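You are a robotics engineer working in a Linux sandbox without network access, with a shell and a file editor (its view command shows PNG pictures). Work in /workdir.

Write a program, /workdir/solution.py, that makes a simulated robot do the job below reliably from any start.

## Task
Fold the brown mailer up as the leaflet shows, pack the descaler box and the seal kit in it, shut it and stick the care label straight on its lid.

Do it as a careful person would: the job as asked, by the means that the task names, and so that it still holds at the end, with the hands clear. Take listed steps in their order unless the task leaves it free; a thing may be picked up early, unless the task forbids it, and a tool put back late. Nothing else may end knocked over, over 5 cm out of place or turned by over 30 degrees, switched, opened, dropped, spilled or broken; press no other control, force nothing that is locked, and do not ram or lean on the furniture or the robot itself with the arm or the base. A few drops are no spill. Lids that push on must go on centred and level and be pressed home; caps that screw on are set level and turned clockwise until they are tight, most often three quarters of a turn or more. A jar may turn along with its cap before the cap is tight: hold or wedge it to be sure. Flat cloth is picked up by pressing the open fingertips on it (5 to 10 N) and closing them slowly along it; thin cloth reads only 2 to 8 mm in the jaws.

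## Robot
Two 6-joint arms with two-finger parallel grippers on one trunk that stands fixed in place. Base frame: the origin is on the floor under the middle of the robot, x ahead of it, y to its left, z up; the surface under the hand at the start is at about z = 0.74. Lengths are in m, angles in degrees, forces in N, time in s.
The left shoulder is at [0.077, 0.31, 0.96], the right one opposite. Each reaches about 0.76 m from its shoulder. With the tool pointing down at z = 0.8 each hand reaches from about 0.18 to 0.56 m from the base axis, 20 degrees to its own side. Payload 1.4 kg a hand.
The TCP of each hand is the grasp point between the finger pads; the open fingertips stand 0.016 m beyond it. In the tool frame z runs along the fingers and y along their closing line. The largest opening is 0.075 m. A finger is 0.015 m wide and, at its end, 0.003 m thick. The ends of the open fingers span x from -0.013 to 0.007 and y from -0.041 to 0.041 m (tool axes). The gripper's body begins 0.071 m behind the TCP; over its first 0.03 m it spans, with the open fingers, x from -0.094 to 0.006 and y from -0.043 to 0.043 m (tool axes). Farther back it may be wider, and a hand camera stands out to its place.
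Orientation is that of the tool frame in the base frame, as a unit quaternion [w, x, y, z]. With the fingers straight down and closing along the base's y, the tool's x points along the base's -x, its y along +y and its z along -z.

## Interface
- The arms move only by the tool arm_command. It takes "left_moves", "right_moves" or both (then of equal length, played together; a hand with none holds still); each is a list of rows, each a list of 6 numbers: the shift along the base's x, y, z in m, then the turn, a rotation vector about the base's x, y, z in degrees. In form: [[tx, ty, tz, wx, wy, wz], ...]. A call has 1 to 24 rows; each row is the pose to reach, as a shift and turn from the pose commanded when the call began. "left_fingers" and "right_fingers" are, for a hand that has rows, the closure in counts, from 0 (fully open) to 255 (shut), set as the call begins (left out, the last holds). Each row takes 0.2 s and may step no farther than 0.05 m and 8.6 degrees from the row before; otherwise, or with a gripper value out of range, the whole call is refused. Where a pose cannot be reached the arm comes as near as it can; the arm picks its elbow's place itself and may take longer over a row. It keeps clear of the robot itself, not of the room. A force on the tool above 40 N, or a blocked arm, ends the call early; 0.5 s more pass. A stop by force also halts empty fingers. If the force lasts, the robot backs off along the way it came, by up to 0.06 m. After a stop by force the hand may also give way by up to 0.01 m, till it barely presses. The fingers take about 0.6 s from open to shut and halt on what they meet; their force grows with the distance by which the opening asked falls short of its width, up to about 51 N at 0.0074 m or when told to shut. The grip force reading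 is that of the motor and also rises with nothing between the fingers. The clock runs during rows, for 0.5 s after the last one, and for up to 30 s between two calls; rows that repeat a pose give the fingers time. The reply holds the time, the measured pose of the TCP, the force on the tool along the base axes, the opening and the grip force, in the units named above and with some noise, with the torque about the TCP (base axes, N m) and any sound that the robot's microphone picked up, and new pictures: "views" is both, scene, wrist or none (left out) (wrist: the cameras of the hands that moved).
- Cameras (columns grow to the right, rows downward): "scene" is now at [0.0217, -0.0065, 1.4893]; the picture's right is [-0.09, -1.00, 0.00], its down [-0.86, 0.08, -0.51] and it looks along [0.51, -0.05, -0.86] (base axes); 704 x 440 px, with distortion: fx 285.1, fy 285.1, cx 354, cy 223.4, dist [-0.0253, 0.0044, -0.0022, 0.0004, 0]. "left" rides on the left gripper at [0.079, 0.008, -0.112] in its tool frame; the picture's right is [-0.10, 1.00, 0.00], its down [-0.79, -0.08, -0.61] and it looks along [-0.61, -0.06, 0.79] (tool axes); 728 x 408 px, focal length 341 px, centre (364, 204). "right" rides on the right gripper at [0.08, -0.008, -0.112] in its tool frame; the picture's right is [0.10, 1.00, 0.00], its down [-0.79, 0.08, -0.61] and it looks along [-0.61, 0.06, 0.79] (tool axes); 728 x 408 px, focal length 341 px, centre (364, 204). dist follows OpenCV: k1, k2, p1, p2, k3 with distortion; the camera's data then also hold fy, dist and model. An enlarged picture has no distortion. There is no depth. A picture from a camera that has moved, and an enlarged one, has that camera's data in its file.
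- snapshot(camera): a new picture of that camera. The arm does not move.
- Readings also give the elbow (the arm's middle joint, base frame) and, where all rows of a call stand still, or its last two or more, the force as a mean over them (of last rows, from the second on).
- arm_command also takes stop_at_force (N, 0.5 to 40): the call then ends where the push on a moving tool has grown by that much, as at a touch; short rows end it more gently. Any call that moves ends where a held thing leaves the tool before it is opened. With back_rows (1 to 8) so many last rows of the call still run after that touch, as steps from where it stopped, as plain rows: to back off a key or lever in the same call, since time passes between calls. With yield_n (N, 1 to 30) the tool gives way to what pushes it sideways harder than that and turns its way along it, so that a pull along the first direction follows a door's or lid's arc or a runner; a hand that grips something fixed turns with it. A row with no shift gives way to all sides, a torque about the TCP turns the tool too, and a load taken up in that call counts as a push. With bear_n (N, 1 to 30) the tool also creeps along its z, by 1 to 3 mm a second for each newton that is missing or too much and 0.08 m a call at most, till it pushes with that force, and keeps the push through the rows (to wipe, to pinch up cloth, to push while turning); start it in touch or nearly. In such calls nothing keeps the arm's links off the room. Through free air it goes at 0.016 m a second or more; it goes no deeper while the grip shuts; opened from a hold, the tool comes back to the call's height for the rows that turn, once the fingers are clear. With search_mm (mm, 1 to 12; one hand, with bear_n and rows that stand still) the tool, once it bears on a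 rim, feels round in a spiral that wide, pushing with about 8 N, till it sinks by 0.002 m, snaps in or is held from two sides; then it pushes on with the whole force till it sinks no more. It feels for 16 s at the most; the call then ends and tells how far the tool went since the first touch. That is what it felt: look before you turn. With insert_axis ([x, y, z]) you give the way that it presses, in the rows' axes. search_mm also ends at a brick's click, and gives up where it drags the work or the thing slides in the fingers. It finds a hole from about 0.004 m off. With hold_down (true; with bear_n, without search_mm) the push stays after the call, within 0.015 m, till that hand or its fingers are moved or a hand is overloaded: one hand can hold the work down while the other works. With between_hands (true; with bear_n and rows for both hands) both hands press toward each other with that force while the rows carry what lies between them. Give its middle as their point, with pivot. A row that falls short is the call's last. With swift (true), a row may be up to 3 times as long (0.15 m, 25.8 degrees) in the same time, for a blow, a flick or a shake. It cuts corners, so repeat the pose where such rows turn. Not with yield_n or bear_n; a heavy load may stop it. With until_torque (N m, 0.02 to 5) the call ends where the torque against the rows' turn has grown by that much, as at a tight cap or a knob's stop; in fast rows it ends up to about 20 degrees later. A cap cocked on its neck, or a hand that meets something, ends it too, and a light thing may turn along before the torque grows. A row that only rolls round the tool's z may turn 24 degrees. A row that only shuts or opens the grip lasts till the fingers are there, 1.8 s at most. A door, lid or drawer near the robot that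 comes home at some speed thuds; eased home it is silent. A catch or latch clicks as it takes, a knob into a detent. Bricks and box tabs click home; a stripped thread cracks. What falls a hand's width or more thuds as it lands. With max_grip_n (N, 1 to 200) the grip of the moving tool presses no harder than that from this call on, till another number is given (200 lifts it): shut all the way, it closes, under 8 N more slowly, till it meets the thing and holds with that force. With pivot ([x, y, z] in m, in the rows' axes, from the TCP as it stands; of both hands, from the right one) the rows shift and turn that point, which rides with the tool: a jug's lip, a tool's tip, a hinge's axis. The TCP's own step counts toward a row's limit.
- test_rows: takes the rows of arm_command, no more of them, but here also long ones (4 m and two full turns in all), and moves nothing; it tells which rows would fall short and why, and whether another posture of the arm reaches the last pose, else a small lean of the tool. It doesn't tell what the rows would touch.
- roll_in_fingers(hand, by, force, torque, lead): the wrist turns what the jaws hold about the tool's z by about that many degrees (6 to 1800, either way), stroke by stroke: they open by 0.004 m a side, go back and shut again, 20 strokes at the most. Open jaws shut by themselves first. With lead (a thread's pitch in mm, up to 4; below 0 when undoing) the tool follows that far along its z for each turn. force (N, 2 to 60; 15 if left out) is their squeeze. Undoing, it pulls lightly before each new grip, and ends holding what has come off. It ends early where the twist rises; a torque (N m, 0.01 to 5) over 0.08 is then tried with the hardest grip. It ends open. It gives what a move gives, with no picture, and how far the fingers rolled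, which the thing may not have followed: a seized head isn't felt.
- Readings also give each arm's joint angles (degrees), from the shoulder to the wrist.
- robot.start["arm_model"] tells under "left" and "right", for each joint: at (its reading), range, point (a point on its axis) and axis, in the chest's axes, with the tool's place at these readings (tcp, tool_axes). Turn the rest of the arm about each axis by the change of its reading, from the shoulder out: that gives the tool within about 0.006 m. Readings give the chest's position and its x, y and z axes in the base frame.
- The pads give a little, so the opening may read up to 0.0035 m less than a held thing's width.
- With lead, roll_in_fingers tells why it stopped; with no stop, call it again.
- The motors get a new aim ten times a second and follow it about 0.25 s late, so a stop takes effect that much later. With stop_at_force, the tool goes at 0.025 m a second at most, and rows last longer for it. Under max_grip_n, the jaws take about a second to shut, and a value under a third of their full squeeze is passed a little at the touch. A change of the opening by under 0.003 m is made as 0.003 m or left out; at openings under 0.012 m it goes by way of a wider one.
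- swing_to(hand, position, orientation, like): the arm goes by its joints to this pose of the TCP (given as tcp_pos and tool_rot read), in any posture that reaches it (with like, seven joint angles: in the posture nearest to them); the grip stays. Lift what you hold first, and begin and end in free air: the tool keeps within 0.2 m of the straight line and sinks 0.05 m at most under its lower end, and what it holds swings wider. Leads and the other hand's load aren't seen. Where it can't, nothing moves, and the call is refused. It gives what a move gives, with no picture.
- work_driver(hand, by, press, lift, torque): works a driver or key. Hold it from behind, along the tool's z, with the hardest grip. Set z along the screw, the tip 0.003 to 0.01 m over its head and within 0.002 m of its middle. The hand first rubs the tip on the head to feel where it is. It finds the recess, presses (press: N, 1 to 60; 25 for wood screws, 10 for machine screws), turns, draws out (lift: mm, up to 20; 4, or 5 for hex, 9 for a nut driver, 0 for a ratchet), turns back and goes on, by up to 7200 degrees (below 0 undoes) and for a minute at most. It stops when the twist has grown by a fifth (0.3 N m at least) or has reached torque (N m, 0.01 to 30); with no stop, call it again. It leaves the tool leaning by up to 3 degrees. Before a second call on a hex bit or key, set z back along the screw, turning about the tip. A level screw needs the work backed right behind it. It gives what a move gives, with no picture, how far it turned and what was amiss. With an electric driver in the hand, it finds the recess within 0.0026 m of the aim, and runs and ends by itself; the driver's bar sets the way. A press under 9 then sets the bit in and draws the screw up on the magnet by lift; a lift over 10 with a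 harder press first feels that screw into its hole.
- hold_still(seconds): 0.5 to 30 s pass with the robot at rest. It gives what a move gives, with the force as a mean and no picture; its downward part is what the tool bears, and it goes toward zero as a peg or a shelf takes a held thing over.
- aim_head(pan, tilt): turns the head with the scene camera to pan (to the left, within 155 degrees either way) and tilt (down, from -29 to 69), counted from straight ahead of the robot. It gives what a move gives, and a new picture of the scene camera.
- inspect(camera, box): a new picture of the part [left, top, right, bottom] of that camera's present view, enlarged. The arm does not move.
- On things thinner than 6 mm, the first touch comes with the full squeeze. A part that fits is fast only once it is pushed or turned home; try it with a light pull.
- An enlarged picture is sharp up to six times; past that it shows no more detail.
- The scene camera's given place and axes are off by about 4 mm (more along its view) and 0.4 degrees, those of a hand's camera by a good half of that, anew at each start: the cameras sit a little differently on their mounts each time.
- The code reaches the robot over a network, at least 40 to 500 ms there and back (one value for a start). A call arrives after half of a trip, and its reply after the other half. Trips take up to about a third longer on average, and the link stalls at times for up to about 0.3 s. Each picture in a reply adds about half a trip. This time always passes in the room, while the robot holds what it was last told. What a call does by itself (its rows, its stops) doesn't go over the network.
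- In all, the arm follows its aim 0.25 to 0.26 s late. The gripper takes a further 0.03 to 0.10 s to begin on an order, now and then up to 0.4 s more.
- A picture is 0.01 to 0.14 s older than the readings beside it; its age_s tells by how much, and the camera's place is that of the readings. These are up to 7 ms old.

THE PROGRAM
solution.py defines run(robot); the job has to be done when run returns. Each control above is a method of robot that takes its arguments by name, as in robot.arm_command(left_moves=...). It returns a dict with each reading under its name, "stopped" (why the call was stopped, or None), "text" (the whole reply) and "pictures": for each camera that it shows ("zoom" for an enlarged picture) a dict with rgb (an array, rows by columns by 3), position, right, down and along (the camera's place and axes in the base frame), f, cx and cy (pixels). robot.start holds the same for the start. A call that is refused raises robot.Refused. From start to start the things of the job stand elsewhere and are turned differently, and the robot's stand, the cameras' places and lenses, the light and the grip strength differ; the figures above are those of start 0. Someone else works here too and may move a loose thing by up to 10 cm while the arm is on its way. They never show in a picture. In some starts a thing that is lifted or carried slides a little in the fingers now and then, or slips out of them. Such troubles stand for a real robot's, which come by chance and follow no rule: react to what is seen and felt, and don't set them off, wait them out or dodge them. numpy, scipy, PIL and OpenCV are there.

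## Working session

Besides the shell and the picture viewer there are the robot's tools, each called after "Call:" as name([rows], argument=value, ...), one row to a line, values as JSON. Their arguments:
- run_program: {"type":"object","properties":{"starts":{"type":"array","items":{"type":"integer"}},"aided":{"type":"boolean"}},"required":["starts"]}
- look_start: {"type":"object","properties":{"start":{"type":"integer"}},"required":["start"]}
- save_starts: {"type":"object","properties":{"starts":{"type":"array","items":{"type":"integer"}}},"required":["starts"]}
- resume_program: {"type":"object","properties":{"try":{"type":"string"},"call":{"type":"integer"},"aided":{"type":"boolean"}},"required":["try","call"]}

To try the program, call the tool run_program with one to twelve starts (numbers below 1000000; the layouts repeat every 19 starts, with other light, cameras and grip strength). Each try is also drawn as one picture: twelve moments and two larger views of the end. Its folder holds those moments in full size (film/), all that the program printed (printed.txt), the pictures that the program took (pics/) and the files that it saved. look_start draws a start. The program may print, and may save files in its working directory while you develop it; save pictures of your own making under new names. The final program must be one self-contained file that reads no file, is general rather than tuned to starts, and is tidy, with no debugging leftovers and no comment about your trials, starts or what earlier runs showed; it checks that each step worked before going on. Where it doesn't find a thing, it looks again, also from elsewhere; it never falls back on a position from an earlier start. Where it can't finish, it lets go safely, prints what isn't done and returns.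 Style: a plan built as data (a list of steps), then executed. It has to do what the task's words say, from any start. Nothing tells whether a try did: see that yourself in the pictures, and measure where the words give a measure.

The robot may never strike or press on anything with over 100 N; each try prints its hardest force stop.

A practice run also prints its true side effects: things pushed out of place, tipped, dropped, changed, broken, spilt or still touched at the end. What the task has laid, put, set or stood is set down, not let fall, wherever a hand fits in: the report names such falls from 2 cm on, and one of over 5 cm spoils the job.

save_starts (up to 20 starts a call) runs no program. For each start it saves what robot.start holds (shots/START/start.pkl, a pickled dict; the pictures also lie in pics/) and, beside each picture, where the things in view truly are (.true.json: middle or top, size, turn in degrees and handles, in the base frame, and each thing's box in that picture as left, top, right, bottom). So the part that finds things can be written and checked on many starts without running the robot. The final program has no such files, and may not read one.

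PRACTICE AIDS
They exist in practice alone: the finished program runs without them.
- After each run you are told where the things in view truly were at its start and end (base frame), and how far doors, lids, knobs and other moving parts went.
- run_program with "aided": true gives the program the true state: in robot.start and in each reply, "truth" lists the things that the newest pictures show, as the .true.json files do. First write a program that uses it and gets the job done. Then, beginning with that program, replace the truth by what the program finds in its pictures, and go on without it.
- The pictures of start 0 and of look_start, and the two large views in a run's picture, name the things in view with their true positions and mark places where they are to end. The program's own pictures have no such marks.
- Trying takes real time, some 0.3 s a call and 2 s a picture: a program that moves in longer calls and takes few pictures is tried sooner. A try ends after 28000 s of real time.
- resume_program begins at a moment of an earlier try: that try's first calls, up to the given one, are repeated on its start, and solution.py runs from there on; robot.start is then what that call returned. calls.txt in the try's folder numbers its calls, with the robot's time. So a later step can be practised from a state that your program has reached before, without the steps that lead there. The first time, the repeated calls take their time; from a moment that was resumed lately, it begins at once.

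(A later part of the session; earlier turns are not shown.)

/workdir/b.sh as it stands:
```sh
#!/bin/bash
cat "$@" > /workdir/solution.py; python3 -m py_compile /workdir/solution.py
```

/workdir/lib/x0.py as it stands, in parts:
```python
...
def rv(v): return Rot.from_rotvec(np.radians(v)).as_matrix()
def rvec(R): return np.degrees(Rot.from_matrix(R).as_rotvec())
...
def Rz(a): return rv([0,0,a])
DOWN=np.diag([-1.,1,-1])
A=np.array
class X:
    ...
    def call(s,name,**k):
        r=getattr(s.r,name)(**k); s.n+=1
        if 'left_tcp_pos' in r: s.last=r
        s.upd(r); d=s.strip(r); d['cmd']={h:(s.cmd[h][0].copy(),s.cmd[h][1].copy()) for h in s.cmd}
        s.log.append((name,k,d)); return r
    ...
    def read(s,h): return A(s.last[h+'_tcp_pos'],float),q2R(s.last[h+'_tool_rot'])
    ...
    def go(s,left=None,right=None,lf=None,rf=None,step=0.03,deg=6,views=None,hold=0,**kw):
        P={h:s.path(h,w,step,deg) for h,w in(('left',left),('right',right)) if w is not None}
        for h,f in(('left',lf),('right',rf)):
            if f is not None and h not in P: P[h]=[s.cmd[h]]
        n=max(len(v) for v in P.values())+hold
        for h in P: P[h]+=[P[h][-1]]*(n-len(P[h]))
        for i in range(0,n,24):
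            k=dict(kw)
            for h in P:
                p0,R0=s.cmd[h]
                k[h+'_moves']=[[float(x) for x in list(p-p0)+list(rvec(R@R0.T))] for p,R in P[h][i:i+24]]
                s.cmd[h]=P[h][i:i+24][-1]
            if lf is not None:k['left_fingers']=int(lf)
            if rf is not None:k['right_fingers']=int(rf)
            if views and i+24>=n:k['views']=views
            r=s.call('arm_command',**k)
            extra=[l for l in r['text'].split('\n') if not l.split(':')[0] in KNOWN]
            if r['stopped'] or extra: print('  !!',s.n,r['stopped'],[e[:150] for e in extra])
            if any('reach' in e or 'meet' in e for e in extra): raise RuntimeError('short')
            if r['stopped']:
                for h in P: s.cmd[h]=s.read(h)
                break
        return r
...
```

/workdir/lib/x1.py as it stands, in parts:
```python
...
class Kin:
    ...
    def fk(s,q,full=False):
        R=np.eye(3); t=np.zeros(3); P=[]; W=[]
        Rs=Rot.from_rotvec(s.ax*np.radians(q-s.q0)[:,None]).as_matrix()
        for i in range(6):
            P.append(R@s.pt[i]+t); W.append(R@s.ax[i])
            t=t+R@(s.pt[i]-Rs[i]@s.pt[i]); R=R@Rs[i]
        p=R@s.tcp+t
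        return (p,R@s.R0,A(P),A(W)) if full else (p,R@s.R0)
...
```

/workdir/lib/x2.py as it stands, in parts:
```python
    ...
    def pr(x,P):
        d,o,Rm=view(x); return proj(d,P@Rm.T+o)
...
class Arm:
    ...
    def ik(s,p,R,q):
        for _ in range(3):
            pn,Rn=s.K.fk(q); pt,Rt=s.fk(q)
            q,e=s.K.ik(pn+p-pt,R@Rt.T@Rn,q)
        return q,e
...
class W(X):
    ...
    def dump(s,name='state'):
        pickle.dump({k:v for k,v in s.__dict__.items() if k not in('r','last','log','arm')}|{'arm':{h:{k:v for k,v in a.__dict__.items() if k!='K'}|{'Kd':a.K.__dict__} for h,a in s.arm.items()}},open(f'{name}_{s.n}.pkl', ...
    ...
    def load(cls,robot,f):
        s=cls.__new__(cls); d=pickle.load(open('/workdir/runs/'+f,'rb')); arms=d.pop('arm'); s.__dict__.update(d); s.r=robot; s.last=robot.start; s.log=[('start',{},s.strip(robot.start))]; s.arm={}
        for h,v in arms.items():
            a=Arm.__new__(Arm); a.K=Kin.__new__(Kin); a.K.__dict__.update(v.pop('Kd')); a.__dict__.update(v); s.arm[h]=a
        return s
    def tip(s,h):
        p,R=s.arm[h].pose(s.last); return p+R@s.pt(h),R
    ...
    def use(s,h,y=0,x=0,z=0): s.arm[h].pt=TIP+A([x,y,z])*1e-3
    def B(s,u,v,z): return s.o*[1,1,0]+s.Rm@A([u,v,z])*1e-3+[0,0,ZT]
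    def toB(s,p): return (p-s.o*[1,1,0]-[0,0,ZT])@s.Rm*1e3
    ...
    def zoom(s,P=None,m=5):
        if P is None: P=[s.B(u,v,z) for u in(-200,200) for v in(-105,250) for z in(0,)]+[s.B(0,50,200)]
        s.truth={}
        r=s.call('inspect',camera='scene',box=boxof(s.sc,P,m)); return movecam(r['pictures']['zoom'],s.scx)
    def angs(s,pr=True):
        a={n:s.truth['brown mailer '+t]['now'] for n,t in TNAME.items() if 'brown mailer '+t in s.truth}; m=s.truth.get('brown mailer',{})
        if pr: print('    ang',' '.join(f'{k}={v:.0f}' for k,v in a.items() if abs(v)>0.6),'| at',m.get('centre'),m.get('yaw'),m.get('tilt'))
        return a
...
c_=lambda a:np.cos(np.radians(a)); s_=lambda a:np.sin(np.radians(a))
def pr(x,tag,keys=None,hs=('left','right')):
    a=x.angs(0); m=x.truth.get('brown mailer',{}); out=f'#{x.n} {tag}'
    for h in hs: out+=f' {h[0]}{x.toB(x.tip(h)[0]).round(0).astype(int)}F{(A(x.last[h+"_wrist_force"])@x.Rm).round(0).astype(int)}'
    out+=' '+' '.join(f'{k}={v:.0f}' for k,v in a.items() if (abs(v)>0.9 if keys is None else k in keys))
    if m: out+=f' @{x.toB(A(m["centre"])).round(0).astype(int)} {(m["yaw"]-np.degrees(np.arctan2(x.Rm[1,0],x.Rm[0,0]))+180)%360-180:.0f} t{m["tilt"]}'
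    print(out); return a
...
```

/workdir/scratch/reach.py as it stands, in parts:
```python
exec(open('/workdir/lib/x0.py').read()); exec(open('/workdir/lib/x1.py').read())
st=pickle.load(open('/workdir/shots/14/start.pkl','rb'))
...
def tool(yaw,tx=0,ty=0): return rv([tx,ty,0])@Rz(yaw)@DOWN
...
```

```bash
cd /workdir; python3 - <<'E'
s=open('lib/x0.py').read()
s=s.replace("if r['stopped'] or extra: print('  !!',s.n,r['stopped'],[e[:150] for e in extra])","extra=[e for e in extra if not e.startswith('stop')]\n            if r['stopped'] or extra: print('  !!',s.n,(r['stopped'] or '')[:90],[e[:170] for e in extra])")
s=s.replace("if any('reach' in e or 'meet' in e for e in extra): raise","if (r['stopped'] and not kw) or any('reach' in e or 'meet' in e for e in extra): raise")
open('lib/x0.py','w').write(s)
E
cat > lib/x3.py <<'E'
Z=A([0,0,1.])
HAND={1:'right',-1:'left'}; SD={1:'R',-1:'L'}
class Hd:
    """one hand, in box mm, mirrored for the left"""
    def __init__(s,x,sg): s.x=x; s.sg=sg; s.h=HAND[sg]; s.m=A([sg,1,1.])
    def R(s,yaw=0,tu=0,tv=0): return s.x.Rm@rv([0,s.sg*tu,0])@rv([-tv,0,0])@Rz(90+s.sg*yaw)@DOWN
    def w(s,p,o=(0,0,0),F=(0,0,0)): return (s.x.B(*(A(p)*s.m)),s.R(*o),A(F)*s.m)
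    def pt(s,y=0,x=0): s.x.use(s.h,y=s.sg*y,x=x)
    def mv(s,w,f=None,**k): return s.x.mv(**{s.h:w,s.h[0]+'f':f},**k)
    def pos(s): return s.x.toB(s.x.tip(s.h)[0])*s.m
    def err(s):
        a=s.x.arm[s.h]; return (s.x.tip(s.h)[0]-a.goal[0]-a.goal[1]@s.x.pt(s.h))@s.x.Rm*1e3*s.m
    def up(s,z=110,d=(0,0)):
        p=s.pos(); return [(s.x.B(*((p*[1,1,0]+[*d,z])*s.m)),None)]
    def park(s):
        s.pt(); s.mv(s.up(max(110,s.pos()[2]))+[s.w((230,-60,130),(0,10,-10))])
    def hold(s,p,o,N=20,f=255):
        s.pt(); s.mv([s.w((*p,90),o),s.w((*p,10),o),s.w((*p,3),o),s.w((*p,3),o,(0,0,-N))],f)
    def unhold(s,z=90):
        p=s.pos(); s.mv([(s.x.B(*((p*[1,1,0]+[0,0,3])*s.m)),None)]+s.up(z))
class Flap:
    def __init__(s,H,name,O,e,L,yaw,lean=0):
        s.H=H; s.name=name; s.O=A([*O,.75]); s.e=A([*e,0.]); s.L=L; s.yaw=yaw; s.lean=lean
    def o(s,t): return (s.yaw,t*s.e[0]+s.lean*abs(s.e[1]),t*s.e[1]-s.lean*abs(s.e[0]))
    def at(s,d,z,t=0,Fd=0,Fz=0): return s.H.w(s.O*[1,1,0]+s.e*d+Z*z,s.o(t),Fd*s.e+Fz*Z)
    def ang(s): return s.H.x.angs(0).get(s.name)
    def lift(s,top=40,F=4.5):
        H=s.H; L=s.L; t=3; H.pt(y=np.sign((H.R(s.yaw)[:,1]@H.x.Rm)@(s.e*H.m))*H.sg*37.5)
        H.mv([s.at(L+12,70,t),s.at(L+10,15,t)],0,views='wrist')
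        H.mv([s.at(L+8,8,t),s.at(L+4,3,t),s.at(L+4,0,t,0,-3)],step=.005)
        push=[s.at(L,0,t,-F,-3),s.at(L,0,t,-F-1.5,-3),s.at(L,0,t,-F)]
        H.mv(push+[s.at(L,2.5,t,-F)]*2+[s.at(L+1,2.5,t),s.at(L+3,0,t,0,-3)],step=.002); a1=s.ang()
        w=[s.at(L*c_(a),L*s_(a),t+max(0,a-10)*.7,-F*c_(a),-F*s_(a)*.5) for a in(2,4,6,8,11,14,18,22,27,33,40,47,55) if a<=top]
        H.mv(push+w,step=.008,hold=3); e=H.err(); a2=s.ang()
        H.mv([s.at(L*c_(top)+10,L*s_(top),t+15),s.at(L+12,L*s_(top)+45,t)]); H.pt()
        print('lift',s.name,a1,a2,e.round(),s.ang()); return s.ang()
    def arc(s,a,t,ov=12,k=0.,a0=0):
        m=max(a,100-t) if a<90 else a; f=k*np.radians(min(.55*a+3,75))/(s.L-ov)*1e3
        return s.at(s.L*c_(a)-ov*c_(m)+3*s_(m),max(2,.75+s.L*s_(a)-ov*s_(m)-2*c_(m)),t,-f*s_(a),f*c_(a))
def tl(a): return float(np.interp(a,[0,70,130,180],[35,35,15,10]))
E
cat > exp/e15.py <<'E'
STATE='021_start14/state_31.pkl'
def main(x):
    R,L=Hd(x,1),Hd(x,-1); P=lambda t:pr(x,t)
    L.hold((45,25),(0,35,0)); x.call('snapshot',camera='scene')
    f=Flap(R,'front',(55,-46),(0,-1),57.8,90)
    for i in range(3):
        a=f.lift()
        if a>8: break
    P('lifted'); f=Flap(R,'front',(45,-46),(0,-1),57.8,90,20)
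    R.mv([f.at(75,40,35),f.at(70,3,35)],255)
    R.mv([f.arc(t,tl(t),k=.136) for t in range(10,131,10)],step=.012); P('130')
    L.unhold(); L.park(); P('free')
    R.mv([f.arc(t,tl(t),k=.136) for t in(140,150,158,165)],step=.012,hold=12); P('165')
    R.mv([f.arc(t,tl(t),k=.136*(t-90)/75) for t in(150,135,120,105,90)]+[f.at(25,50,20),f.at(25,100,20)],step=.012); P('rel')
    R.park(); x.zoom(); P('end')
E
./b.sh lib/x[0-3].py exp/e15.py
```

```text
(no output)
```

Call:
resume_program(try="021_start14", call=31, aided=true)

```text
start 14: the program crashed; ended at 108 s after 9 calls; force stops 0; side effects: cs box is still touched; picture: runs/027_start14/film.png
truly, at the start (base frame, m): brown mailer middle [0.319, -0.082, 0.741], turned -91.0 degrees; descaler box middle [0.352, 0.183, 0.757], turned -109.0 degrees; brown mailer inside top [0.323, -0.082, 0.742], turned -91.0 degrees; seal kit middle [0.433, 0.159, 0.757], turned -104.0 degrees; care label middle [0.389, -0.513, 0.815], turned -55.0 degrees; brown mailer right inner wall middle [0.316, -0.253, 0.741], turned to -0.0 degrees (shut 90.0, open 0.0); brown mailer right wall top middle [0.316, -0.223, 0.741], turned to -0.0 degrees (shut 90.0, open 0.0); brown mailer right outer wall middle [0.317, -0.192, 0.741], turned to -0.0 degrees (shut 90.0, open 0.0); brown mailer right front ear middle [0.244, -0.178, 0.741], turned to -0.0 degrees (shut 90.0, open 0.0); brown mailer right back ear middle [0.39, -0.181, 0.741], turned to 0.0 degrees (shut 90.0, open 0.0); trim ring middle [0.481, 0.39, 0.758], turned -90.0 degrees; trim ring middle [0.481, 0.32, 0.758], turned -90.0 degrees; brown mailer right lid wing middle [0.467, -0.178, 0.741], turned to 0.0 degrees (shut 90.0, open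 0.0); brown mailer front wall middle [0.245, -0.08, 0.741], turned to 0.0 degrees (shut 90.0, open 0.0); brown mailer back wall middle [0.394, -0.083, 0.741], turned to -0.0 degrees (shut 90.0, open 0.0); panel dial middle [0.529, 0.39, 0.756], turned -90.0 degrees
truly, at the end (base frame, m): brown mailer middle [0.379, -0.072, 0.741], turned -90.0 degrees; descaler box middle [0.36, 0.195, 0.757], turned -100.0 degrees; brown mailer inside top [0.383, -0.072, 0.742], turned -90.0 degrees; seal kit middle [0.442, 0.183, 0.757], turned -96.0 degrees; care label middle [0.389, -0.513, 0.815], turned -55.0 degrees; brown mailer left outer wall middle [0.378, 0.038, 0.741], turned to 0.0 degrees (shut 90.0, open 0.0); brown mailer left back ear middle [0.452, 0.027, 0.741], turned to 0.1 degrees (shut 90.0, open 0.0); brown mailer back wall middle [0.454, -0.071, 0.741], turned to 0.1 degrees (shut 90.0, open 0.0); brown mailer front wall middle [0.305, -0.072, 0.746], turned to 10.8 degrees (shut 90.0, open 0.0); brown mailer right front ear middle [0.307, -0.17, 0.746], turned to 0.0 degrees (shut 90.0, open 0.0); brown mailer left wall top middle [0.378, 0.069, 0.741], turned to 0.2 degrees (shut 90.0, open 0.0); brown mailer left front ear middle [0.306, 0.026, 0.746], turned to 0.0 degrees (shut 90.0, open 0.0); brown mailer left inner wall middle [0.378, 0.1, 0.741], turned to 0.1 degrees (shut 90.0, open 0.0); brown mailer left lid wing middle [0.528, 0.023, 0.741], turned to 0.1 degrees (shut 90.0, open 0.0); brown mailer lid middle [0.528, -0.071, 0.741], turned to -0.0 degrees (shut 90.0, open 0.0); brown mailer right outer wall middle [0.38, -0.182, 0.741], turned to 0.4 degrees (shut 90.0, open 0.0)
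truly, parts that move: brown mailer right inner wall turns from 90 (shut) to 0 (open) degrees: -0 at the start, -0 to -0 on the way, 0 at the end; brown mailer right wall top turns from 90 (shut) to 0 (open) degrees: -0 at the start, -0 to 0.1 on the way, 0 at the end; brown mailer right outer wall turns from 90 (shut) to 0 (open) degrees: -0 at the start, -0 to 0.4 on the way, 0.4 at the end; brown mailer right front ear turns from 90 (shut) to 0 (open) degrees: -0 at the start, -0 to -0 on the way, 0 at the end; brown mailer right back ear turns from 90 (shut) to 0 (open) degrees: 0 at the start, 0 to 0 on the way, 0 at the end; brown mailer right lid wing turns from 90 (shut) to 0 (open) degrees: 0 at the start, 0 to 0 on the way, 0 at the end; brown mailer front wall turns from 90 (shut) to 0 (open) degrees: 0 at the start, 0 to 10.8 on the way, 10.8 at the end; brown mailer back wall turns from 90 (shut) to 0 (open) degrees: -0 at the start, -0 to 0.1 on the way, 0.1 at the end
lift front 1.0 10.8 [3. 7. 2.] 10.8
#39 lifted l[-47  25  -3]F[-1 -1 21] r[ 56 -78  84]F[-2  2  0] front=11 @[0 1 1] 1 t0
  !! 40  ["right hand out of reach, approached as far as the arm can: row 7 (row 7: the arm would meet the robot's body; short by 0.007 m and 2.0 degrees)"]
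end call 40 real 18
Traceback (most recent call last):
  File "solution.py", line 312, in run
    try: main(x)
         ~~~~^^^
  File "solution.py", line 363, in main
    R.mv([f.at(75,40,35),f.at(70,3,35)],255)
    ~~~~^^^^^^^^^^^^^^^^^^^^^^^^^^^^^^^^^^^^
  File "solution.py", line 322, in mv
    def mv(s,w,f=None,**k): return s.x.mv(**{s.h:w,s.h[0]+'f':f},**k)
                                   ~~~~~~^^^^^^^^^^^^^^^^^^^^^^^^^^^^
  File "solution.py", line 259, in mv
    r=s.go(left=C.get('left'),right=C.get('right'),lf=lf,rf=rf,step=0.049,deg=8.5,views=views,hold=hold,**kw)
  File "solution.py", line 58, in go
    if (r['stopped'] and not kw) or any('reach' in e or 'meet' in e for e in extra): raise RuntimeError('short')
                                                                                     ^^^^^^^^^^^^^^^^^^^^^^^^^^^
RuntimeError: short
```

```bash
cd /workdir; cat > exp/e16.py <<'E'
STATE='021_start14/state_31.pkl'
def main(x):
    def row(h,p,R):
        p0,R0=x.cmd[h]; return [float(v) for v in list(A(p)-p0)+list(rvec(R@R0.T))]
    t=time.time()
    r=x.r.test_rows(right_moves=[row('right',[xx,-.15,.78],tool(90,0,-35)) for xx in(.35,.3,.25,.2,.3,.35)]); print({k:v for k,v in r.items() if k not in('truth','pictures')},time.time()-t)
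    r=x.r.test_rows(right_moves=[row('right',[.35,y,.78],tool(0)) for y in(-.2,-.1,-.05,-.02,-.1)],left_moves=[row('left',[.35,.02,.78],tool(0))]*5); print(r['text'],time.time()-t)
    r=x.r.test_rows(right_moves=[row('right',[.35,y,.78],tool(0)) for y in(-.2,)],left_moves=[row('left',[.35,.02,.78],tool(0))]); print(r['text'],time.time()-t)
    print(x.r.start.keys())
E
./b.sh lib/x[0-3].py exp/e16.py
```

```text
(no output)
```

Call:
resume_program(try="021_start14", call=31)

```text
start 14: the program ran to its end; ended at 82 s after 3 calls; force stops 0; side effects: none; picture: runs/028_start14/film.png
truly, at the start (base frame, m): brown mailer middle [0.319, -0.082, 0.741], turned -91.0 degrees; descaler box middle [0.352, 0.183, 0.757], turned -109.0 degrees; brown mailer inside top [0.323, -0.082, 0.742], turned -91.0 degrees; seal kit middle [0.433, 0.159, 0.757], turned -104.0 degrees; care label middle [0.389, -0.513, 0.815], turned -55.0 degrees; brown mailer right inner wall middle [0.316, -0.253, 0.741], turned to -0.0 degrees (shut 90.0, open 0.0); brown mailer right wall top middle [0.316, -0.223, 0.741], turned to -0.0 degrees (shut 90.0, open 0.0); brown mailer right outer wall middle [0.317, -0.192, 0.741], turned to -0.0 degrees (shut 90.0, open 0.0); brown mailer right front ear middle [0.244, -0.178, 0.741], turned to -0.0 degrees (shut 90.0, open 0.0); brown mailer right back ear middle [0.39, -0.181, 0.741], turned to 0.0 degrees (shut 90.0, open 0.0); trim ring middle [0.481, 0.39, 0.758], turned -90.0 degrees; trim ring middle [0.481, 0.32, 0.758], turned -90.0 degrees; brown mailer right lid wing middle [0.467, -0.178, 0.741], turned to 0.0 degrees (shut 90.0, open 0.0); brown mailer front wall middle [0.245, -0.08, 0.741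], turned to 0.0 degrees (shut 90.0, open 0.0); brown mailer back wall middle [0.394, -0.083, 0.741], turned to -0.0 degrees (shut 90.0, open 0.0); panel dial middle [0.529, 0.39, 0.756], turned -90.0 degrees
truly, at the end (base frame, m): brown mailer middle [0.377, -0.071, 0.741], turned -91.0 degrees; descaler box middle [0.36, 0.195, 0.757], turned -100.0 degrees; brown mailer inside top [0.381, -0.071, 0.742], turned -91.0 degrees; seal kit middle [0.442, 0.183, 0.757], turned -96.0 degrees; care label middle [0.389, -0.513, 0.815], turned -55.0 degrees; label feeder middle [0.438, -0.478, 0.777], turned -55.0 degrees; trim ring middle [0.481, 0.39, 0.758], turned -90.0 degrees; brown mailer right inner wall middle [0.375, -0.243, 0.741], turned to 0.0 degrees (shut 90.0, open 0.0); trim ring middle [0.481, 0.32, 0.758], turned -90.0 degrees; brown mailer right wall top middle [0.375, -0.212, 0.741], turned to 0.1 degrees (shut 90.0, open 0.0); brown mailer right front ear middle [0.303, -0.168, 0.741], turned to 0.0 degrees (shut 90.0, open 0.0); care set board middle [0.401, 0.19, 0.744], turned -98.0 degrees; panel dial middle [0.529, 0.39, 0.756], turned -90.0 degrees; brown mailer right outer wall middle [0.376, -0.181, 0.741], turned to -0.0 degrees (shut 90.0, open 0.0); panel dial rack middle [0.521, 0.355, 0.749], turned -90.0 degrees; panel dial middle [0.529, 0.32, 0.756], turned -90.0 degrees
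truly, parts that move: brown mailer right inner wall turns from 90 (shut) to 0 (open) degrees: -0 at the start, -0 to -0 on the way, 0 at the end; brown mailer right wall top turns from 90 (shut) to 0 (open) degrees: -0 at the start, -0 to 0.1 on the way, 0.1 at the end; brown mailer right outer wall turns from 90 (shut) to 0 (open) degrees: -0 at the start, -0 to -0 on the way, -0 at the end; brown mailer right front ear turns from 90 (shut) to 0 (open) degrees: -0 at the start, -0 to -0 on the way, 0 at the end; brown mailer right back ear turns from 90 (shut) to 0 (open) degrees: 0 at the start, 0 to 0 on the way, 0 at the end; brown mailer right lid wing turns from 90 (shut) to 0 (open) degrees: 0 at the start, 0 to 0 on the way, 0 at the end; brown mailer front wall turns from 90 (shut) to 0 (open) degrees: 0 at the start, 0 to 0 on the way, 0 at the end; brown mailer back wall turns from 90 (shut) to 0 (open) degrees: -0 at the start, -0 to -0 on the way, -0 at the end
{'stopped': None, 'text': "right hand would fall short: row 4 (row 4: the arm would meet the robot's body; short by 0.05 m and 0.0 degrees; another posture of the arm reaches the last pose)", 'right hand would fall short': "row 4 (row 4: the arm would meet the robot's body; short by 0.05 m and 0.0 degrees; another posture of the arm reaches the last pose)"} 0.1435387134552002
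right hand would fall short: row 2, 3, 4, 5 (row 2: the arm would meet the other arm; short by 0.025 m and 0.0 degrees; another posture of the arm reaches the last pose) 0.3215181827545166
every row is in reach 0.4310882091522217
dict_keys(['stopped', 'text', 't', 'left_tcp_pos', 'left_tool_rot', 'left_wrist_force', 'left_torque', 'left_grip_width', 'left_grasp_force', 'left_joint angles', 'left_elbow', 'right_tcp_pos', 'right_tool_rot', 'right_wrist_force', 'right_torque', 'right_grip_width', 'right_grasp_force', 'right_joint angles', 'right_elbow', 'chest position', 'chest axes', 'head pan, tilt', '2.78 times; it has an f, cx and cy of its own', 'pictures', 'arm_model'])
end call 31 real 0
```

```bash
cd /workdir; cat > exp/e17.py <<'E'
STATE='021_start14/state_31.pkl'
import re
def main(x):
    g=np.random.default_rng(0); out=[]; t=time.time()
    def row(h,p,R):
        p0,R0=x.cmd[h]; return [float(v) for v in list(A(p)-p0)+list(rvec(R@R0.T))]
    def ro(sg,lo=-20):
        return tool(sg*g.uniform(-70,150),sg*g.uniform(lo,55),g.uniform(-50,20))
    def ok(h,P,R):
        K=x.arm[h].K; q=K.q0; Q=[]
        for p in P:
            q,e=K.ik(p,R,q,n=25); Q.append(q if e<1e-4 else None)
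            if e>1e-4: break
        return Q
    def ask(**k):
        try: return x.r.test_rows(**k)['text']
        except x.r.Refused as e: return 'refused '+str(e)
    while len(out)<450:
        R=ro(1); y=g.uniform(-.35,.1); z=g.uniform(.76,.92); P=[A([xx,y,z]) for xx in np.linspace(.38,.1,24)]; Q=ok('right',P,R)
        if len(Q)<6: continue
        out.append(('body',Q,None,ask(right_moves=[row('right',p,R) for p in P])))
    print(time.time()-t)
    while len(out)<1500:
        Rr,Rl=ro(1,-10),ro(-1,-10); c=A([g.uniform(.3,.48),g.uniform(-.1,.1),.8]); d=A([g.uniform(-.1,.1),0,g.uniform(-.06,.06)])/2
        S=np.linspace(.14,-.02,24); Pr=[c+d-[0,s,0] for s in S]; Pl=[c-d+[0,s,0] for s in S]; Qr,Ql=ok('right',Pr,Rr),ok('left',Pl,Rl)
        if min(len(Qr),len(Ql))<12: continue
        out.append(('arms',Qr,Ql,ask(right_moves=[row('right',p,Rr) for p in Pr],left_moves=[row('left',p,Rl) for p in Pl])))
    pickle.dump((out,{h:x.arm[h].K.__dict__ for h in x.arm}),open('guard.pkl','wb')); print(time.time()-t)
E
./b.sh lib/x[0-3].py exp/e17.py
```

```text
(no output)
```

Call:
resume_program(try="021_start14", call=31)

```text
start 14: the program ran to its end; ended at 321 s after 1500 calls; force stops 0; side effects: none; picture: runs/029_start14/film.png
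truly, at the start (base frame, m): brown mailer middle [0.319, -0.082, 0.741], turned -91.0 degrees; descaler box middle [0.352, 0.183, 0.757], turned -109.0 degrees; brown mailer inside top [0.323, -0.082, 0.742], turned -91.0 degrees; seal kit middle [0.433, 0.159, 0.757], turned -104.0 degrees; care label middle [0.389, -0.513, 0.815], turned -55.0 degrees; brown mailer right inner wall middle [0.316, -0.253, 0.741], turned to -0.0 degrees (shut 90.0, open 0.0); brown mailer right wall top middle [0.316, -0.223, 0.741], turned to -0.0 degrees (shut 90.0, open 0.0); brown mailer right outer wall middle [0.317, -0.192, 0.741], turned to -0.0 degrees (shut 90.0, open 0.0); brown mailer right front ear middle [0.244, -0.178, 0.741], turned to -0.0 degrees (shut 90.0, open 0.0); brown mailer right back ear middle [0.39, -0.181, 0.741], turned to 0.0 degrees (shut 90.0, open 0.0); trim ring middle [0.481, 0.39, 0.758], turned -90.0 degrees; trim ring middle [0.481, 0.32, 0.758], turned -90.0 degrees; brown mailer right lid wing middle [0.467, -0.178, 0.741], turned to 0.0 degrees (shut 90.0, open 0.0); brown mailer front wall middle [0.245, -0.08, 0.741], turned to 0.0 degrees (shut 90.0, open 0.0); brown mailer back wall middle [0.394, -0.083, 0.741], turned to -0.0 degrees (shut 90.0, open 0.0); panel dial middle [0.529, 0.39, 0.756], turned -90.0 degrees
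truly, at the end (base frame, m): brown mailer middle [0.377, -0.071, 0.741], turned -91.0 degrees; descaler box middle [0.36, 0.195, 0.757], turned -100.0 degrees; brown mailer inside top [0.381, -0.071, 0.742], turned -91.0 degrees; seal kit middle [0.442, 0.183, 0.757], turned -96.0 degrees; care label middle [0.389, -0.513, 0.815], turned -55.0 degrees; label feeder middle [0.438, -0.478, 0.777], turned -55.0 degrees; trim ring middle [0.481, 0.39, 0.758], turned -90.0 degrees; brown mailer right inner wall middle [0.375, -0.243, 0.741], turned to 0.0 degrees (shut 90.0, open 0.0); trim ring middle [0.481, 0.32, 0.758], turned -90.0 degrees; brown mailer right wall top middle [0.375, -0.212, 0.741], turned to 0.1 degrees (shut 90.0, open 0.0); brown mailer right front ear middle [0.303, -0.168, 0.741], turned to 0.0 degrees (shut 90.0, open 0.0); panel dial middle [0.529, 0.39, 0.756], turned -90.0 degrees; care set board middle [0.401, 0.19, 0.744], turned -98.0 degrees; brown mailer right outer wall middle [0.376, -0.181, 0.741], turned to -0.0 degrees (shut 90.0, open 0.0); panel dial rack middle [0.521, 0.355, 0.749], turned -90.0 degrees; panel dial middle [0.529, 0.32, 0.756], turned -90.0 degrees
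truly, parts that move: brown mailer right inner wall turns from 90 (shut) to 0 (open) degrees: -0 at the start, -0 to -0 on the way, 0 at the end; brown mailer right wall top turns from 90 (shut) to 0 (open) degrees: -0 at the start, -0 to 0.1 on the way, 0.1 at the end; brown mailer right outer wall turns from 90 (shut) to 0 (open) degrees: -0 at the start, -0 to -0 on the way, -0 at the end; brown mailer right front ear turns from 90 (shut) to 0 (open) degrees: -0 at the start, -0 to -0 on the way, 0 at the end; brown mailer right back ear turns from 90 (shut) to 0 (open) degrees: 0 at the start, 0 to 0 on the way, 0 at the end; brown mailer right lid wing turns from 90 (shut) to 0 (open) degrees: 0 at the start, 0 to 0 on the way, 0 at the end; brown mailer front wall turns from 90 (shut) to 0 (open) degrees: 0 at the start, 0 to 0 on the way, 0 at the end; brown mailer back wall turns from 90 (shut) to 0 (open) degrees: -0 at the start, -0 to -0 on the way, -0 at the end
66.74930548667908
307.42692732810974
end call 31 real 307
```

```bash
cd /workdir; cat > tools/gfit.py <<'E'
exec(open('/workdir/lib/x0.py').read()); exec(open('/workdir/lib/x1.py').read())
import re,collections
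out,Kd=pickle.load(open('/workdir/runs/029_start14/guard.pkl','rb')); K={}
for h in Kd: K[h]=Kin.__new__(Kin); K[h].__dict__.update(Kd[h])
cnt=collections.Counter(); D={'body':[],'arms':[]}
for kind,Qr,Ql,txt in out:
    m=re.findall(r'\(row (\d+): ([^;]*);',txt)
    if not m: cnt[kind,txt[:25]]+=1; continue
    k,why=min((int(a),b) for a,b in m); cnt[kind,why[:60],k==1]+=1; k-=1
    if k<1 or k>=len(Qr) or Qr[k] is None: continue
    if kind=='body' and 'body' in why: D[kind].append([K['right'].fk((Qr[k]+Qr[k-1])/2,True)])
    if kind=='arms' and 'other' in why and k<len(Ql) and Ql[k] is not None: D[kind].append([K['right'].fk((Qr[k]+Qr[k-1])/2,True),K['left'].fk((Ql[k]+Ql[k-1])/2,True)])
if __name__=='__main__':
    for k,v in cnt.items(): print(k,v)
    print({k:len(v) for k,v in D.items()}); pickle.dump(D,open('/workdir/scratch/gd.pkl','wb'))
    for (p,R,P,W), in D['body'][:14]: print(p.round(3),R[:,2].round(2),R[:,0].round(2),P[3].round(3),P[4].round(3))
E
python3 tools/gfit.py
```

```text
('body', "the arm would meet the robot's body", False) 365
('body', 'every row is in reach') 37
('body', 'joint 6 at its end (1 is at the shoulder)', False) 27
('body', 'joint 3 at its end (1 is at the shoulder)', False) 20
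('body', 'joint 3, 6 at its end (1 is at the shoulder)', False) 1
('arms', 'the arm would meet the other arm', False) 244
('arms', 'every row is in reach') 675
('arms', "the arm would meet the robot's body", True) 46
('arms', "the arm can't take that pose from this posture", False) 36
('arms', 'joint 4 at its end (1 is at the shoulder)', False) 45
('arms', 'the arm is stretched', False) 1
('arms', 'joint 3 at its end (1 is at the shoulder)', True) 1
('arms', 'joint 6 at its end (1 is at the shoulder)', False) 1
('arms', "the arm would meet the robot's body", False) 1
{'body': 357, 'arms': 241}
[ 0.24  -0.343  0.89 ] [ 0.73  0.   -0.68] [-0.23 -0.94 -0.25] [ 0.074 -0.3    1.065] [ 0.155 -0.302  1.044]
[ 0.167 -0.335  0.877] [-0.17 -0.34 -0.93] [ 0.36 -0.9   0.26] [ 0.2   -0.229  1.09 ] [ 0.213 -0.222  1.007]
[ 0.216 -0.215  0.828] [ 0.19  0.7  -0.69] [-0.88  0.44  0.2 ] [ 0.226 -0.351  1.008] [ 0.261 -0.362  0.932]
[ 0.167 -0.041  0.864] [-0.27  0.8  -0.53] [-0.96 -0.28  0.06] [ 0.23  -0.18   1.017] [ 0.284 -0.142  0.966]
[ 0.191 -0.025  0.844] [ 0.65  0.15 -0.75] [-0.06 -0.97 -0.24] [ 0.085 -0.026  1.051] [0.09  0.031 0.989]
[0.179 0.07  0.817] [-0.21  0.28 -0.94] [-0.98 -0.    0.22] [0.252 0.015 1.037] [0.277 0.057 0.969]
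[ 0.191 -0.198  0.823] [ 0.15  0.07 -0.99] [-0.55 -0.82 -0.14] [ 0.183 -0.182  1.066] [ 0.219 -0.147  0.999]
[ 0.191 -0.324  0.814] [-0.2  -0.04 -0.98] [ 0.23 -0.97 -0.01] [ 0.229 -0.272  1.05 ] [ 0.252 -0.269  0.969]
[ 0.179 -0.246  0.768] [-0.1   0.24 -0.97] [-0.79  0.57  0.22] [ 0.239 -0.312  0.993] [ 0.269 -0.314  0.915]
[ 0.313 -0.089  0.808] [ 0.69 -0.08 -0.72] [-0.69 -0.35 -0.63] [ 0.211 -0.085  1.022] [ 0.25  -0.03   0.972]
[ 0.179 -0.186  0.777] [-0.27 -0.09 -0.96] [-0.19 -0.97  0.14] [ 0.247 -0.115  1.001] [ 0.26  -0.102  0.92 ]
[0.228 0.08  0.84 ] [ 0.29  0.75 -0.6 ] [-0.22 -0.56 -0.8 ] [ 0.165 -0.074  1.02 ] [0.2   0.002 1.007]
[0.179 0.077 0.834] [-0.32  0.44 -0.84] [-0.9  -0.43  0.12] [0.264 0.01  1.04 ] [0.294 0.055 0.976]
[0.191 0.004 0.826] [ 0.22  0.29 -0.93] [ 0.15 -0.95 -0.27] [ 0.141 -0.028  1.062] [0.159 0.032 1.007]
```

```bash
cd /workdir; cat > tools/gfit2.py <<'E'
__name__='x'; exec(open('/workdir/tools/gfit.py').read())
from scipy.optimize import least_squares
def pts(f,th=None):
    p,R,P,W=f; c=lambda i,j:P[i]+W[i]*((j-P[i])@W[i])
    wr=p-R[:,2]*0.186; j4=c(3,wr); el=c(2,j4)
    T=A([(0,0,.005),(0,0,-.04),(0,0,-.09),(0,0,-.14),(0,0,-.186),(-.06,0,-.09),(.079,0,-.112),(0,.035,0),(0,-.035,0)])
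    return np.vstack([p+T@R.T,[j4+(el-j4)*t for t in(0,.25,.5,.75,1)]])
f=K['right'].fk(K['right'].q0,True); print(pts(f).round(3)); print(f[2].round(3),f[3].round(2))
# arms
Bd=A([[pts(a),pts(b)] for a,b in D['arms']]); N=[]
for kind,Qr,Ql,txt in out:
    if kind=='arms' and txt.startswith('every'):
        n=min(len(Qr),len(Ql))-1
        if Qr[n] is None or Ql[n] is None: n-=1
        N.append([pts(K['right'].fk(Qr[n],True)),pts(K['left'].fk(Ql[n],True))])
N=A(N); dist=lambda X:np.linalg.norm(X[:,0,:,None]-X[:,1,None],axis=-1); dB,dN=dist(Bd),dist(N)
cl=lambda d,r:(d-r[:,None]-r[None]).min((1,2))
r0=A([.02,.04,.05,.05,.05,.04,.04,.02,.02]+[.05]*5)
r=least_squares(lambda r:np.r_[cl(dB,r),np.minimum(cl(dN,r),0),(r-r0)*.2]*1e3,r0,loss='soft_l1',f_scale=5).x
print(r.round(3),np.percentile(cl(dB,r)*1e3,[0,2,10,50,90,98,100]).round(),np.percentile(cl(dN,r)*1e3,[0,1,3,10]).round())
i=(dB-r[:,None]-r[None]).reshape(len(dB),-1).argmin(1); print(collections.Counter([tuple(sorted(divmod(int(k),14))) for k in i]).most_common(12))
X=A([pts(a[0]) for a in D['body']])
for nm,rr in(('fit',r),):
    c=X[:,:,0]-rr; j=c.argmin(1); Y=X[np.arange(len(X)),j]
    for k in np.argsort(Y[:,2])[::9]: print(j[k],Y[k].round(3),c[k].min().round(3),X[k,0].round(3))
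E
python3 tools/gfit2.py
```

```text
[[ 0.308 -0.247  0.973]
 [ 0.308 -0.247  1.018]
 [ 0.308 -0.248  1.068]
 [ 0.308 -0.248  1.118]
 [ 0.307 -0.248  1.164]
 [ 0.368 -0.248  1.068]
 [ 0.229 -0.248  1.089]
 [ 0.308 -0.212  0.978]
 [ 0.308 -0.282  0.978]
 [ 0.35  -0.241  1.218]
 [ 0.288 -0.252  1.22 ]
 [ 0.226 -0.263  1.221]
 [ 0.164 -0.274  1.222]
 [ 0.102 -0.285  1.223]]
[[ 0.06  -0.3    0.919]
 [ 0.08  -0.296  0.96 ]
 [ 0.103 -0.292  1.223]
 [ 0.351 -0.248  1.218]
 [ 0.39  -0.241  1.145]
 [ 0.352 -0.248  1.109]] [[ 0.    0.    1.  ]
 [-0.18  0.98  0.  ]
 [-0.18  0.98  0.  ]
 [-0.18  0.98  0.  ]
 [-0.98 -0.18 -0.01]
 [ 0.    0.01 -1.  ]]
[ 0.007 -0.003 -0.001 -0.017 -0.006  0.027  0.007  0.013  0.013  0.018 -0.007  0.013  0.017  0.043] [-30. -15.  -5.  16.  53.  85. 101.] [-39. -28. -20. -12.]
[((5, 5), 69), ((7, 8), 29), ((5, 8), 24), ((5, 6), 24), ((5, 7), 23), ((0, 8), 14), ((7, 7), 9), ((2, 5), 8), ((1, 5), 6), ((8, 8), 6), ((0, 7), 5), ((1, 7), 4)]
8 [ 0.15  -0.25   0.754] 0.137 [ 0.178 -0.229  0.759]
9 [-0.001 -0.155  1.059] -0.02 [ 0.109 -0.03   0.889]
9 [-0.007 -0.054  1.091] -0.025 [ 0.121 -0.05   0.876]
9 [ 0.018 -0.036  1.119] 0.0 [ 0.108 -0.018  0.891]
13 [ 0.113 -0.093  1.141] 0.069 [0.304 0.027 0.777]
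13 [-0.042 -0.178  1.154] -0.085 [ 0.194 -0.313  0.881]
13 [ 0.198 -0.175  1.167] 0.155 [ 0.303 -0.042  0.766]
13 [-0.071 -0.338  1.174] -0.114 [ 0.168 -0.149  0.861]
13 [-0.059 -0.358  1.178] -0.102 [ 0.243 -0.166  0.847]
13 [ 0.137 -0.157  1.183] 0.094 [0.229 0.016 0.777]
13 [-0.058 -0.302  1.185] -0.101 [ 0.255 -0.176  0.863]
13 [-0.047 -0.339  1.19 ] -0.09 [ 0.13  -0.271  0.892]
13 [-0.044 -0.31   1.193] -0.087 [ 0.242 -0.197  0.86 ]
13 [ 0.197 -0.267  1.196] 0.154 [ 0.316 -0.179  0.758]
13 [-0.029 -0.329  1.199] -0.072 [ 0.255 -0.217  0.823]
13 [-0.032 -0.265  1.202] -0.075 [ 0.131 -0.333  0.906]
13 [ 0.108 -0.188  1.204] 0.065 [0.279 0.053 0.799]
13 [ 0.15  -0.379  1.205] 0.107 [ 0.316 -0.291  0.803]
13 [ 0.176 -0.26   1.207] 0.133 [ 0.239 -0.042  0.759]
13 [ 0.085 -0.191  1.209] 0.042 [0.18  0.085 0.815]
13 [ 0.163 -0.319  1.21 ] 0.12 [ 0.265 -0.258  0.761]
13 [ 0.15  -0.345  1.211] 0.107 [ 0.177 -0.342  0.815]
13 [ 0.11  -0.215  1.212] 0.067 [ 0.166 -0.058  0.85 ]
13 [ 0.005 -0.287  1.213] -0.038 [ 0.241 -0.264  0.898]
13 [ 0.1   -0.22   1.215] 0.057 [0.229 0.083 0.837]
13 [ 0.132 -0.239  1.216] 0.089 [0.216 0.054 0.816]
13 [ 0.004 -0.328  1.217] -0.039 [ 0.167 -0.298  0.856]
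13 [ 0.116 -0.238  1.218] 0.073 [0.23  0.039 0.83 ]
13 [ 0.12  -0.251  1.219] 0.077 [ 0.166 -0.003  0.818]
13 [ 0.124 -0.265  1.219] 0.08 [ 0.204 -0.303  0.763]
13 [ 0.074 -0.328  1.22 ] 0.031 [ 0.207 -0.1    0.856]
13 [ 0.036 -0.292  1.221] -0.007 [ 0.216 -0.263  0.848]
13 [ 0.129 -0.308  1.222] 0.086 [ 0.202 -0.271  0.809]
13 [ 0.111 -0.303  1.222] 0.068 [ 0.203 -0.237  0.803]
13 [ 0.047 -0.275  1.223] 0.004 [ 0.166 -0.283  0.81 ]
13 [ 0.084 -0.352  1.223] 0.041 [ 0.291 -0.281  0.795]
13 [ 0.059 -0.244  1.223] 0.015 [ 0.193 -0.197  0.782]
13 [ 0.084 -0.247  1.224] 0.041 [ 0.253 -0.269  0.767]
13 [ 0.052 -0.289  1.224] 0.009 [ 0.157 -0.185  0.891]
13 [ 0.087 -0.287  1.224] 0.043 [ 0.168 -0.082  0.871]
```

```bash
cd /workdir; cat > tools/gfit3.py <<'E'
__name__='x'; exec(open('/workdir/tools/gfit.py').read())
n=0
for kind,Qr,Ql,txt in out:
    if kind=='arms' and ('other arm' in txt or (txt.startswith('every') and n%4==0)):
        n+=1
        if n>24: break
        m=re.findall(r'\(row (\d+):',txt); k=min(min([int(a) for a in m]+[24]),len(Qr),len(Ql))-1
        if Qr[k] is None or Ql[k] is None: k-=1
        a,b=K['right'].fk(Qr[k]),K['left'].fk(Ql[k]); print(k,len(Qr),len(Ql),(a[0]-b[0]).round(3),a[1][:,2].round(2),b[1][:,2].round(2),re.sub(r'row \d+(, \d+)+','rows',txt)[:110].replace('\n','|'))
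E
python3 tools/gfit3.py
```

```text
10 24 24 [ 0.024 -0.141  0.049] [ 0.7  -0.01 -0.72] [ 0.54  0.01 -0.84] left hand would fall short: rows (row 11: the arm would meet the other arm; short by 0.006 m and 0.0 degrees; 
9 24 24 [-0.088 -0.155 -0.055] [-0.28 -0.03 -0.96] [ 0.71 -0.47 -0.52] left hand would fall short: rows (row 10: the arm would meet the other arm; short by 0.007 m and 0.0 degrees; 
18 24 24 [ 0.086 -0.03   0.004] [-0.04  0.02 -1.  ] [-0.05 -0.66 -0.75] left hand would fall short: row 19 (row 19: the arm would meet the other arm; short by 0.005 m and 0.0 degrees
23 24 24 [ 0.007  0.04  -0.032] [-0.22  0.79 -0.57] [ 0.21 -0.28 -0.93] left hand would fall short: row 24 (row 24: the arm would meet the other arm; short by 0.006 m and 0.0 degrees
17 24 24 [-0.026 -0.043  0.   ] [ 0.3   0.11 -0.95] [ 0.7  -0.08 -0.71] left hand would fall short: rows (row 18: the arm would meet the other arm; short by 0.006 m and 0.0 degrees; 
23 24 24 [ 0.072  0.04  -0.033] [ 0.73  0.16 -0.66] [ 0.68 -0.32 -0.66] right hand would fall short: row 24 (row 24: the arm would meet the other arm; short by 0.006 m and 0.0 degree
19 24 24 [ 0.06  -0.016  0.023] [ 0.58  0.25 -0.77] [ 0.65 -0.22 -0.72] left hand would fall short: row 20 (row 20: the arm would meet the other arm; short by 0.004 m and 0.0 degrees
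22 24 24 [ 0.008  0.026 -0.004] [-0.02  0.71 -0.7 ] [ 0.24 -0.21 -0.95] left hand would fall short: row 24 (row 24: the arm would meet the other arm; short by 0.008 m and 0.0 degrees
23 24 24 [ 0.031  0.04  -0.044] [-0.01  0.5  -0.87] [ 0.26 -0.74 -0.62] every row is in reach
8 24 24 [ 0.009 -0.169 -0.042] [-0.09  0.11 -0.99] [ 0.5   0.09 -0.86] left hand would fall short: row 9 (row 9: the arm would meet the other arm; short by 0.005 m and 0.0 degrees; 
7 24 23 [-0.043 -0.183  0.052] [ 0.44 -0.16 -0.88] [-0.24  0.08 -0.97] left hand would fall short: rows (row 8: the arm would meet the other arm; short by 0.006 m and 0.0 degrees; n
16 24 24 [ 0.055 -0.057 -0.023] [ 0.7   0.39 -0.6 ] [ 0.58 -0.13 -0.81] left hand would fall short: rows (row 18: the arm would meet the other arm; short by 0.008 m and 0.0 degrees; 
23 24 24 [ 0.016  0.04  -0.017] [ 0.41  0.15 -0.9 ] [ 0.59 -0.73 -0.34] every row is in reach
22 24 24 [0.067 0.026 0.037] [-0.08  0.44 -0.9 ] [-0.04 -0.37 -0.93] left hand would fall short: rows (row 23: the arm would meet the other arm; short by 0.007 m and 0.0 degrees; 
16 24 24 [-0.033 -0.057  0.037] [-0.13  0.55 -0.83] [ 0.56 -0.28 -0.78] left hand would fall short: row 17 (row 17: the arm would meet the other arm; short by 0.004 m and 0.0 degrees
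16 24 24 [-0.058 -0.057  0.028] [ 0.1   0.17 -0.98] [ 0.55 -0.33 -0.77] left hand would fall short: row 17 (row 17: the arm would meet the other arm; short by 0.005 m and 0.0 degrees
20 24 24 [-0.027 -0.002  0.057] [ 0.3   0.53 -0.79] [-0.21 -0.06 -0.97] left hand would fall short: row 21 (row 21: the arm would meet the other arm; short by 0.005 m and 0.0 degrees
14 24 24 [ 0.058 -0.085  0.022] [ 0.6   0.16 -0.79] [-0.3  -0.14 -0.94] left hand would fall short: rows (row 16: the arm would meet the other arm; short by 0.008 m and 0.0 degrees; 
11 24 24 [-0.055 -0.127 -0.04 ] [ 0.32  0.15 -0.94] [ 0.29 -0.26 -0.92] left hand would fall short: rows (row 13: the arm would meet the other arm; short by 0.008 m and 0.0 degrees; 
12 24 14 [-0.081 -0.113 -0.047] [ 0.15  0.03 -0.99] [-0.24 -0.36 -0.9 ] left hand would fall short: rows (row 16: the arm would meet the other arm; short by 0.005 m and 0.0 degrees; 
23 24 24 [-0.065  0.04  -0.014] [-0.16  0.36 -0.92] [ 0.49 -0.49 -0.72] every row is in reach
12 24 24 [-0.056 -0.113  0.024] [-0.05  0.1  -0.99] [ 0.17 -0.31 -0.94] left hand would fall short: row 13 (row 13: the arm would meet the other arm; short by 0.005 m and 0.0 degrees
18 24 24 [-0.039 -0.03   0.059] [ 0.59  0.65 -0.47] [ 0.42 -0.08 -0.9 ] left hand would fall short: rows (row 19: the arm would meet the other arm; short by 0.006 m and 0.0 degrees; 
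22 24 24 [ 0.067  0.026 -0.02 ] [ 0.61  0.61 -0.51] [ 0.09 -0.23 -0.97] left hand would fall short: rows (row 23: the arm would meet the other arm; short by 0.006 m and 0.0 degrees; 
```

```bash
cd /workdir; cat > tools/gfit2.py <<'E'
__name__='x'; exec(open('/workdir/tools/gfit.py').read())
from scipy.optimize import least_squares
def fr(f):
    p,R,P,W=f; c=lambda i,j:P[i]+W[i]*((j-P[i])@W[i])
    wr=p+R@[-.0435,0,-.167]; j4=c(3,wr); el=c(2,j4)
    return np.vstack([p,R.T,wr,j4,el,W[4]])
# spheres in tool frame (x,y,z,r), mirrored in y where y!=0
T0=A([(0,.04,.005,.012),(-.02,.04,-.04,.022),(-.075,.03,-.085,.028),(-.015,.03,-.085,.028),(-.044,0,-.13,.042),(.079,0,-.115,.035),(.04,0,-.13,.025)])
MY=[0,1,2,3]
def sph(F,th):
    T=th[:T0.size].reshape(-1,4); T=np.vstack([T,T[MY]*[1,-1,1,1]]); e=th[T0.size:]
    C=F[:,None,0]+np.einsum('sk,nkj->nsj',T[:,:3],F[:,1:4]); wr,j4,el,ax=F[:,4],F[:,5],F[:,6],F[:,7]
    C2=np.stack([wr,wr+ax*e[4],j4]+[j4+(el-j4)*t for t in(.2,.4,.6,.8,1)],1)
    return np.concatenate([C,C2],1),np.r_[T[:,3],e[0],e[1],e[2],[e[3]]*5]
th0=np.r_[T0.ravel(),.04,.035,.045,.04,-.04]
Bd=A([[fr(a),fr(b)] for a,b in D['arms']]); N=[]
for kind,Qr,Ql,txt in out:
    if kind=='arms' and txt.startswith('every'):
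        n=min(len(Qr),len(Ql))-1
        if Qr[n] is None or Ql[n] is None: n-=1
        for k in (n,n-4): N.append([fr(K['right'].fk(Qr[k],True)),fr(K['left'].fk(Ql[k],True))])
N=A(N)
def cl(X,th,arg=False):
    a,r=sph(X[:,0],th); b,_=sph(X[:,1],th); d=(np.linalg.norm(a[:,:,None]-b[:,None],axis=-1)-r[:,None]-r[None]).reshape(len(X),-1)
    return d.argmin(1) if arg else d.min(1)
print(np.percentile(cl(Bd,th0)*1e3,[0,2,10,50,90,98,100]).round(),np.percentile(cl(N,th0)*1e3,[0,1,3,10,30]).round())
th=least_squares(lambda t:np.r_[cl(Bd,t),np.minimum(cl(N,t),0)*.5,(t-th0)*.3]*1e3,th0,loss='soft_l1',f_scale=5,max_nfev=40).x
print(th[:T0.size].reshape(-1,4).round(3),th[T0.size:].round(3)); print(np.percentile(cl(Bd,th)*1e3,[0,2,10,50,90,98,100]).round(),np.percentile(cl(N,th)*1e3,[0,1,3,10,30]).round())
X=A([fr(a[0]) for a in D['body']]); C,r=sph(X,th); pickle.dump((C,r,th),open('/workdir/scratch/gs.pkl','wb'))
c=C[:,:-4,0]-r[:-4]; j=c.argmin(1); Y=C[np.arange(len(X)),j]
for k in np.argsort(Y[:,2])[::12]: print(j[k],Y[k].round(3),c[k].min().round(3),C[k,0].round(3))
E
python3 tools/gfit2.py
```

```text
[-53. -48. -40. -25.   9.  30.  41.] [-74. -66. -61. -52. -40.]
[[-0.001  0.042 -0.015  0.01 ]
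 [-0.059  0.047 -0.021  0.009]
 [-0.149  0.083 -0.062  0.016]
 [-0.013  0.035 -0.078  0.009]
 [-0.062 -0.017 -0.122  0.01 ]
 [ 0.101  0.005 -0.072  0.011]
 [ 0.032  0.031 -0.111  0.007]] [ 0.008  0.004  0.008 -0.001 -0.059]
[-15. -10.  -6.   3.  14.  30.  44.] [-25. -12. -10.  -5.   1.]
2 [ 0.165 -0.02   0.712] 0.149 [ 0.292 -0.073  0.796]
2 [0.112 0.002 0.777] 0.096 [ 0.265 -0.041  0.804]
5 [ 0.192 -0.114  0.795] 0.182 [ 0.295 -0.048  0.807]
2 [ 0.098 -0.035  0.803] 0.082 [ 0.238 -0.088  0.864]
5 [0.201 0.109 0.811] 0.19 [0.318 0.1   0.841]
5 [ 0.19  -0.34   0.821] 0.179 [ 0.307 -0.34   0.855]
5 [ 0.105 -0.053  0.827] 0.094 [0.17  0.049 0.836]
5 [ 0.188 -0.221  0.836] 0.177 [ 0.306 -0.224  0.804]
5 [ 0.137 -0.163  0.847] 0.126 [ 0.146 -0.043  0.826]
5 [ 0.091 -0.05   0.853] 0.08 [ 0.21  -0.072  0.868]
5 [ 0.104 -0.171  0.86 ] 0.094 [ 0.207 -0.227  0.826]
5 [0.074 0.078 0.865] 0.063 [0.19  0.115 0.866]
2 [ 0.077 -0.102  0.869] 0.061 [ 0.2   -0.192  0.815]
5 [ 0.117 -0.206  0.876] 0.106 [ 0.143 -0.091  0.844]
2 [-0.023  0.035  0.881] -0.039 [ 0.107 -0.059  0.863]
5 [ 0.078 -0.062  0.886] 0.067 [0.163 0.012 0.84 ]
2 [ 0.091 -0.194  0.893] 0.074 [ 0.154 -0.331  0.837]
2 [ 0.078 -0.133  0.901] 0.062 [ 0.153 -0.26   0.836]
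7 [ 0.105 -0.225  0.905] 0.095 [ 0.183 -0.198  0.915]
5 [ 0.055 -0.19   0.91 ] 0.044 [ 0.155 -0.141  0.861]
6 [0.107 0.038 0.919] 0.101 [0.153 0.058 0.831]
6 [ 0.099 -0.172  0.925] 0.093 [ 0.165 -0.158  0.848]
5 [ 0.1   -0.338  0.934] 0.089 [ 0.139 -0.243  0.868]
5 [ 0.094 -0.101  0.945] 0.083 [ 0.158 -0.022  0.878]
13 [ 0.173 -0.236  0.956] 0.165 [ 0.275 -0.133  0.773]
2 [ 0.075 -0.116  0.969] 0.059 [ 0.132 -0.205  0.847]
14 [0.149 0.007 0.987] 0.15 [0.25  0.1   0.747]
14 [ 0.184 -0.213  1.02 ] 0.185 [ 0.313 -0.16   0.773]
14 [ 0.104 -0.298  1.065] 0.105 [ 0.24  -0.158  0.903]
14 [ 0.087 -0.291  1.105] 0.087 [ 0.194 -0.219  0.877]
```

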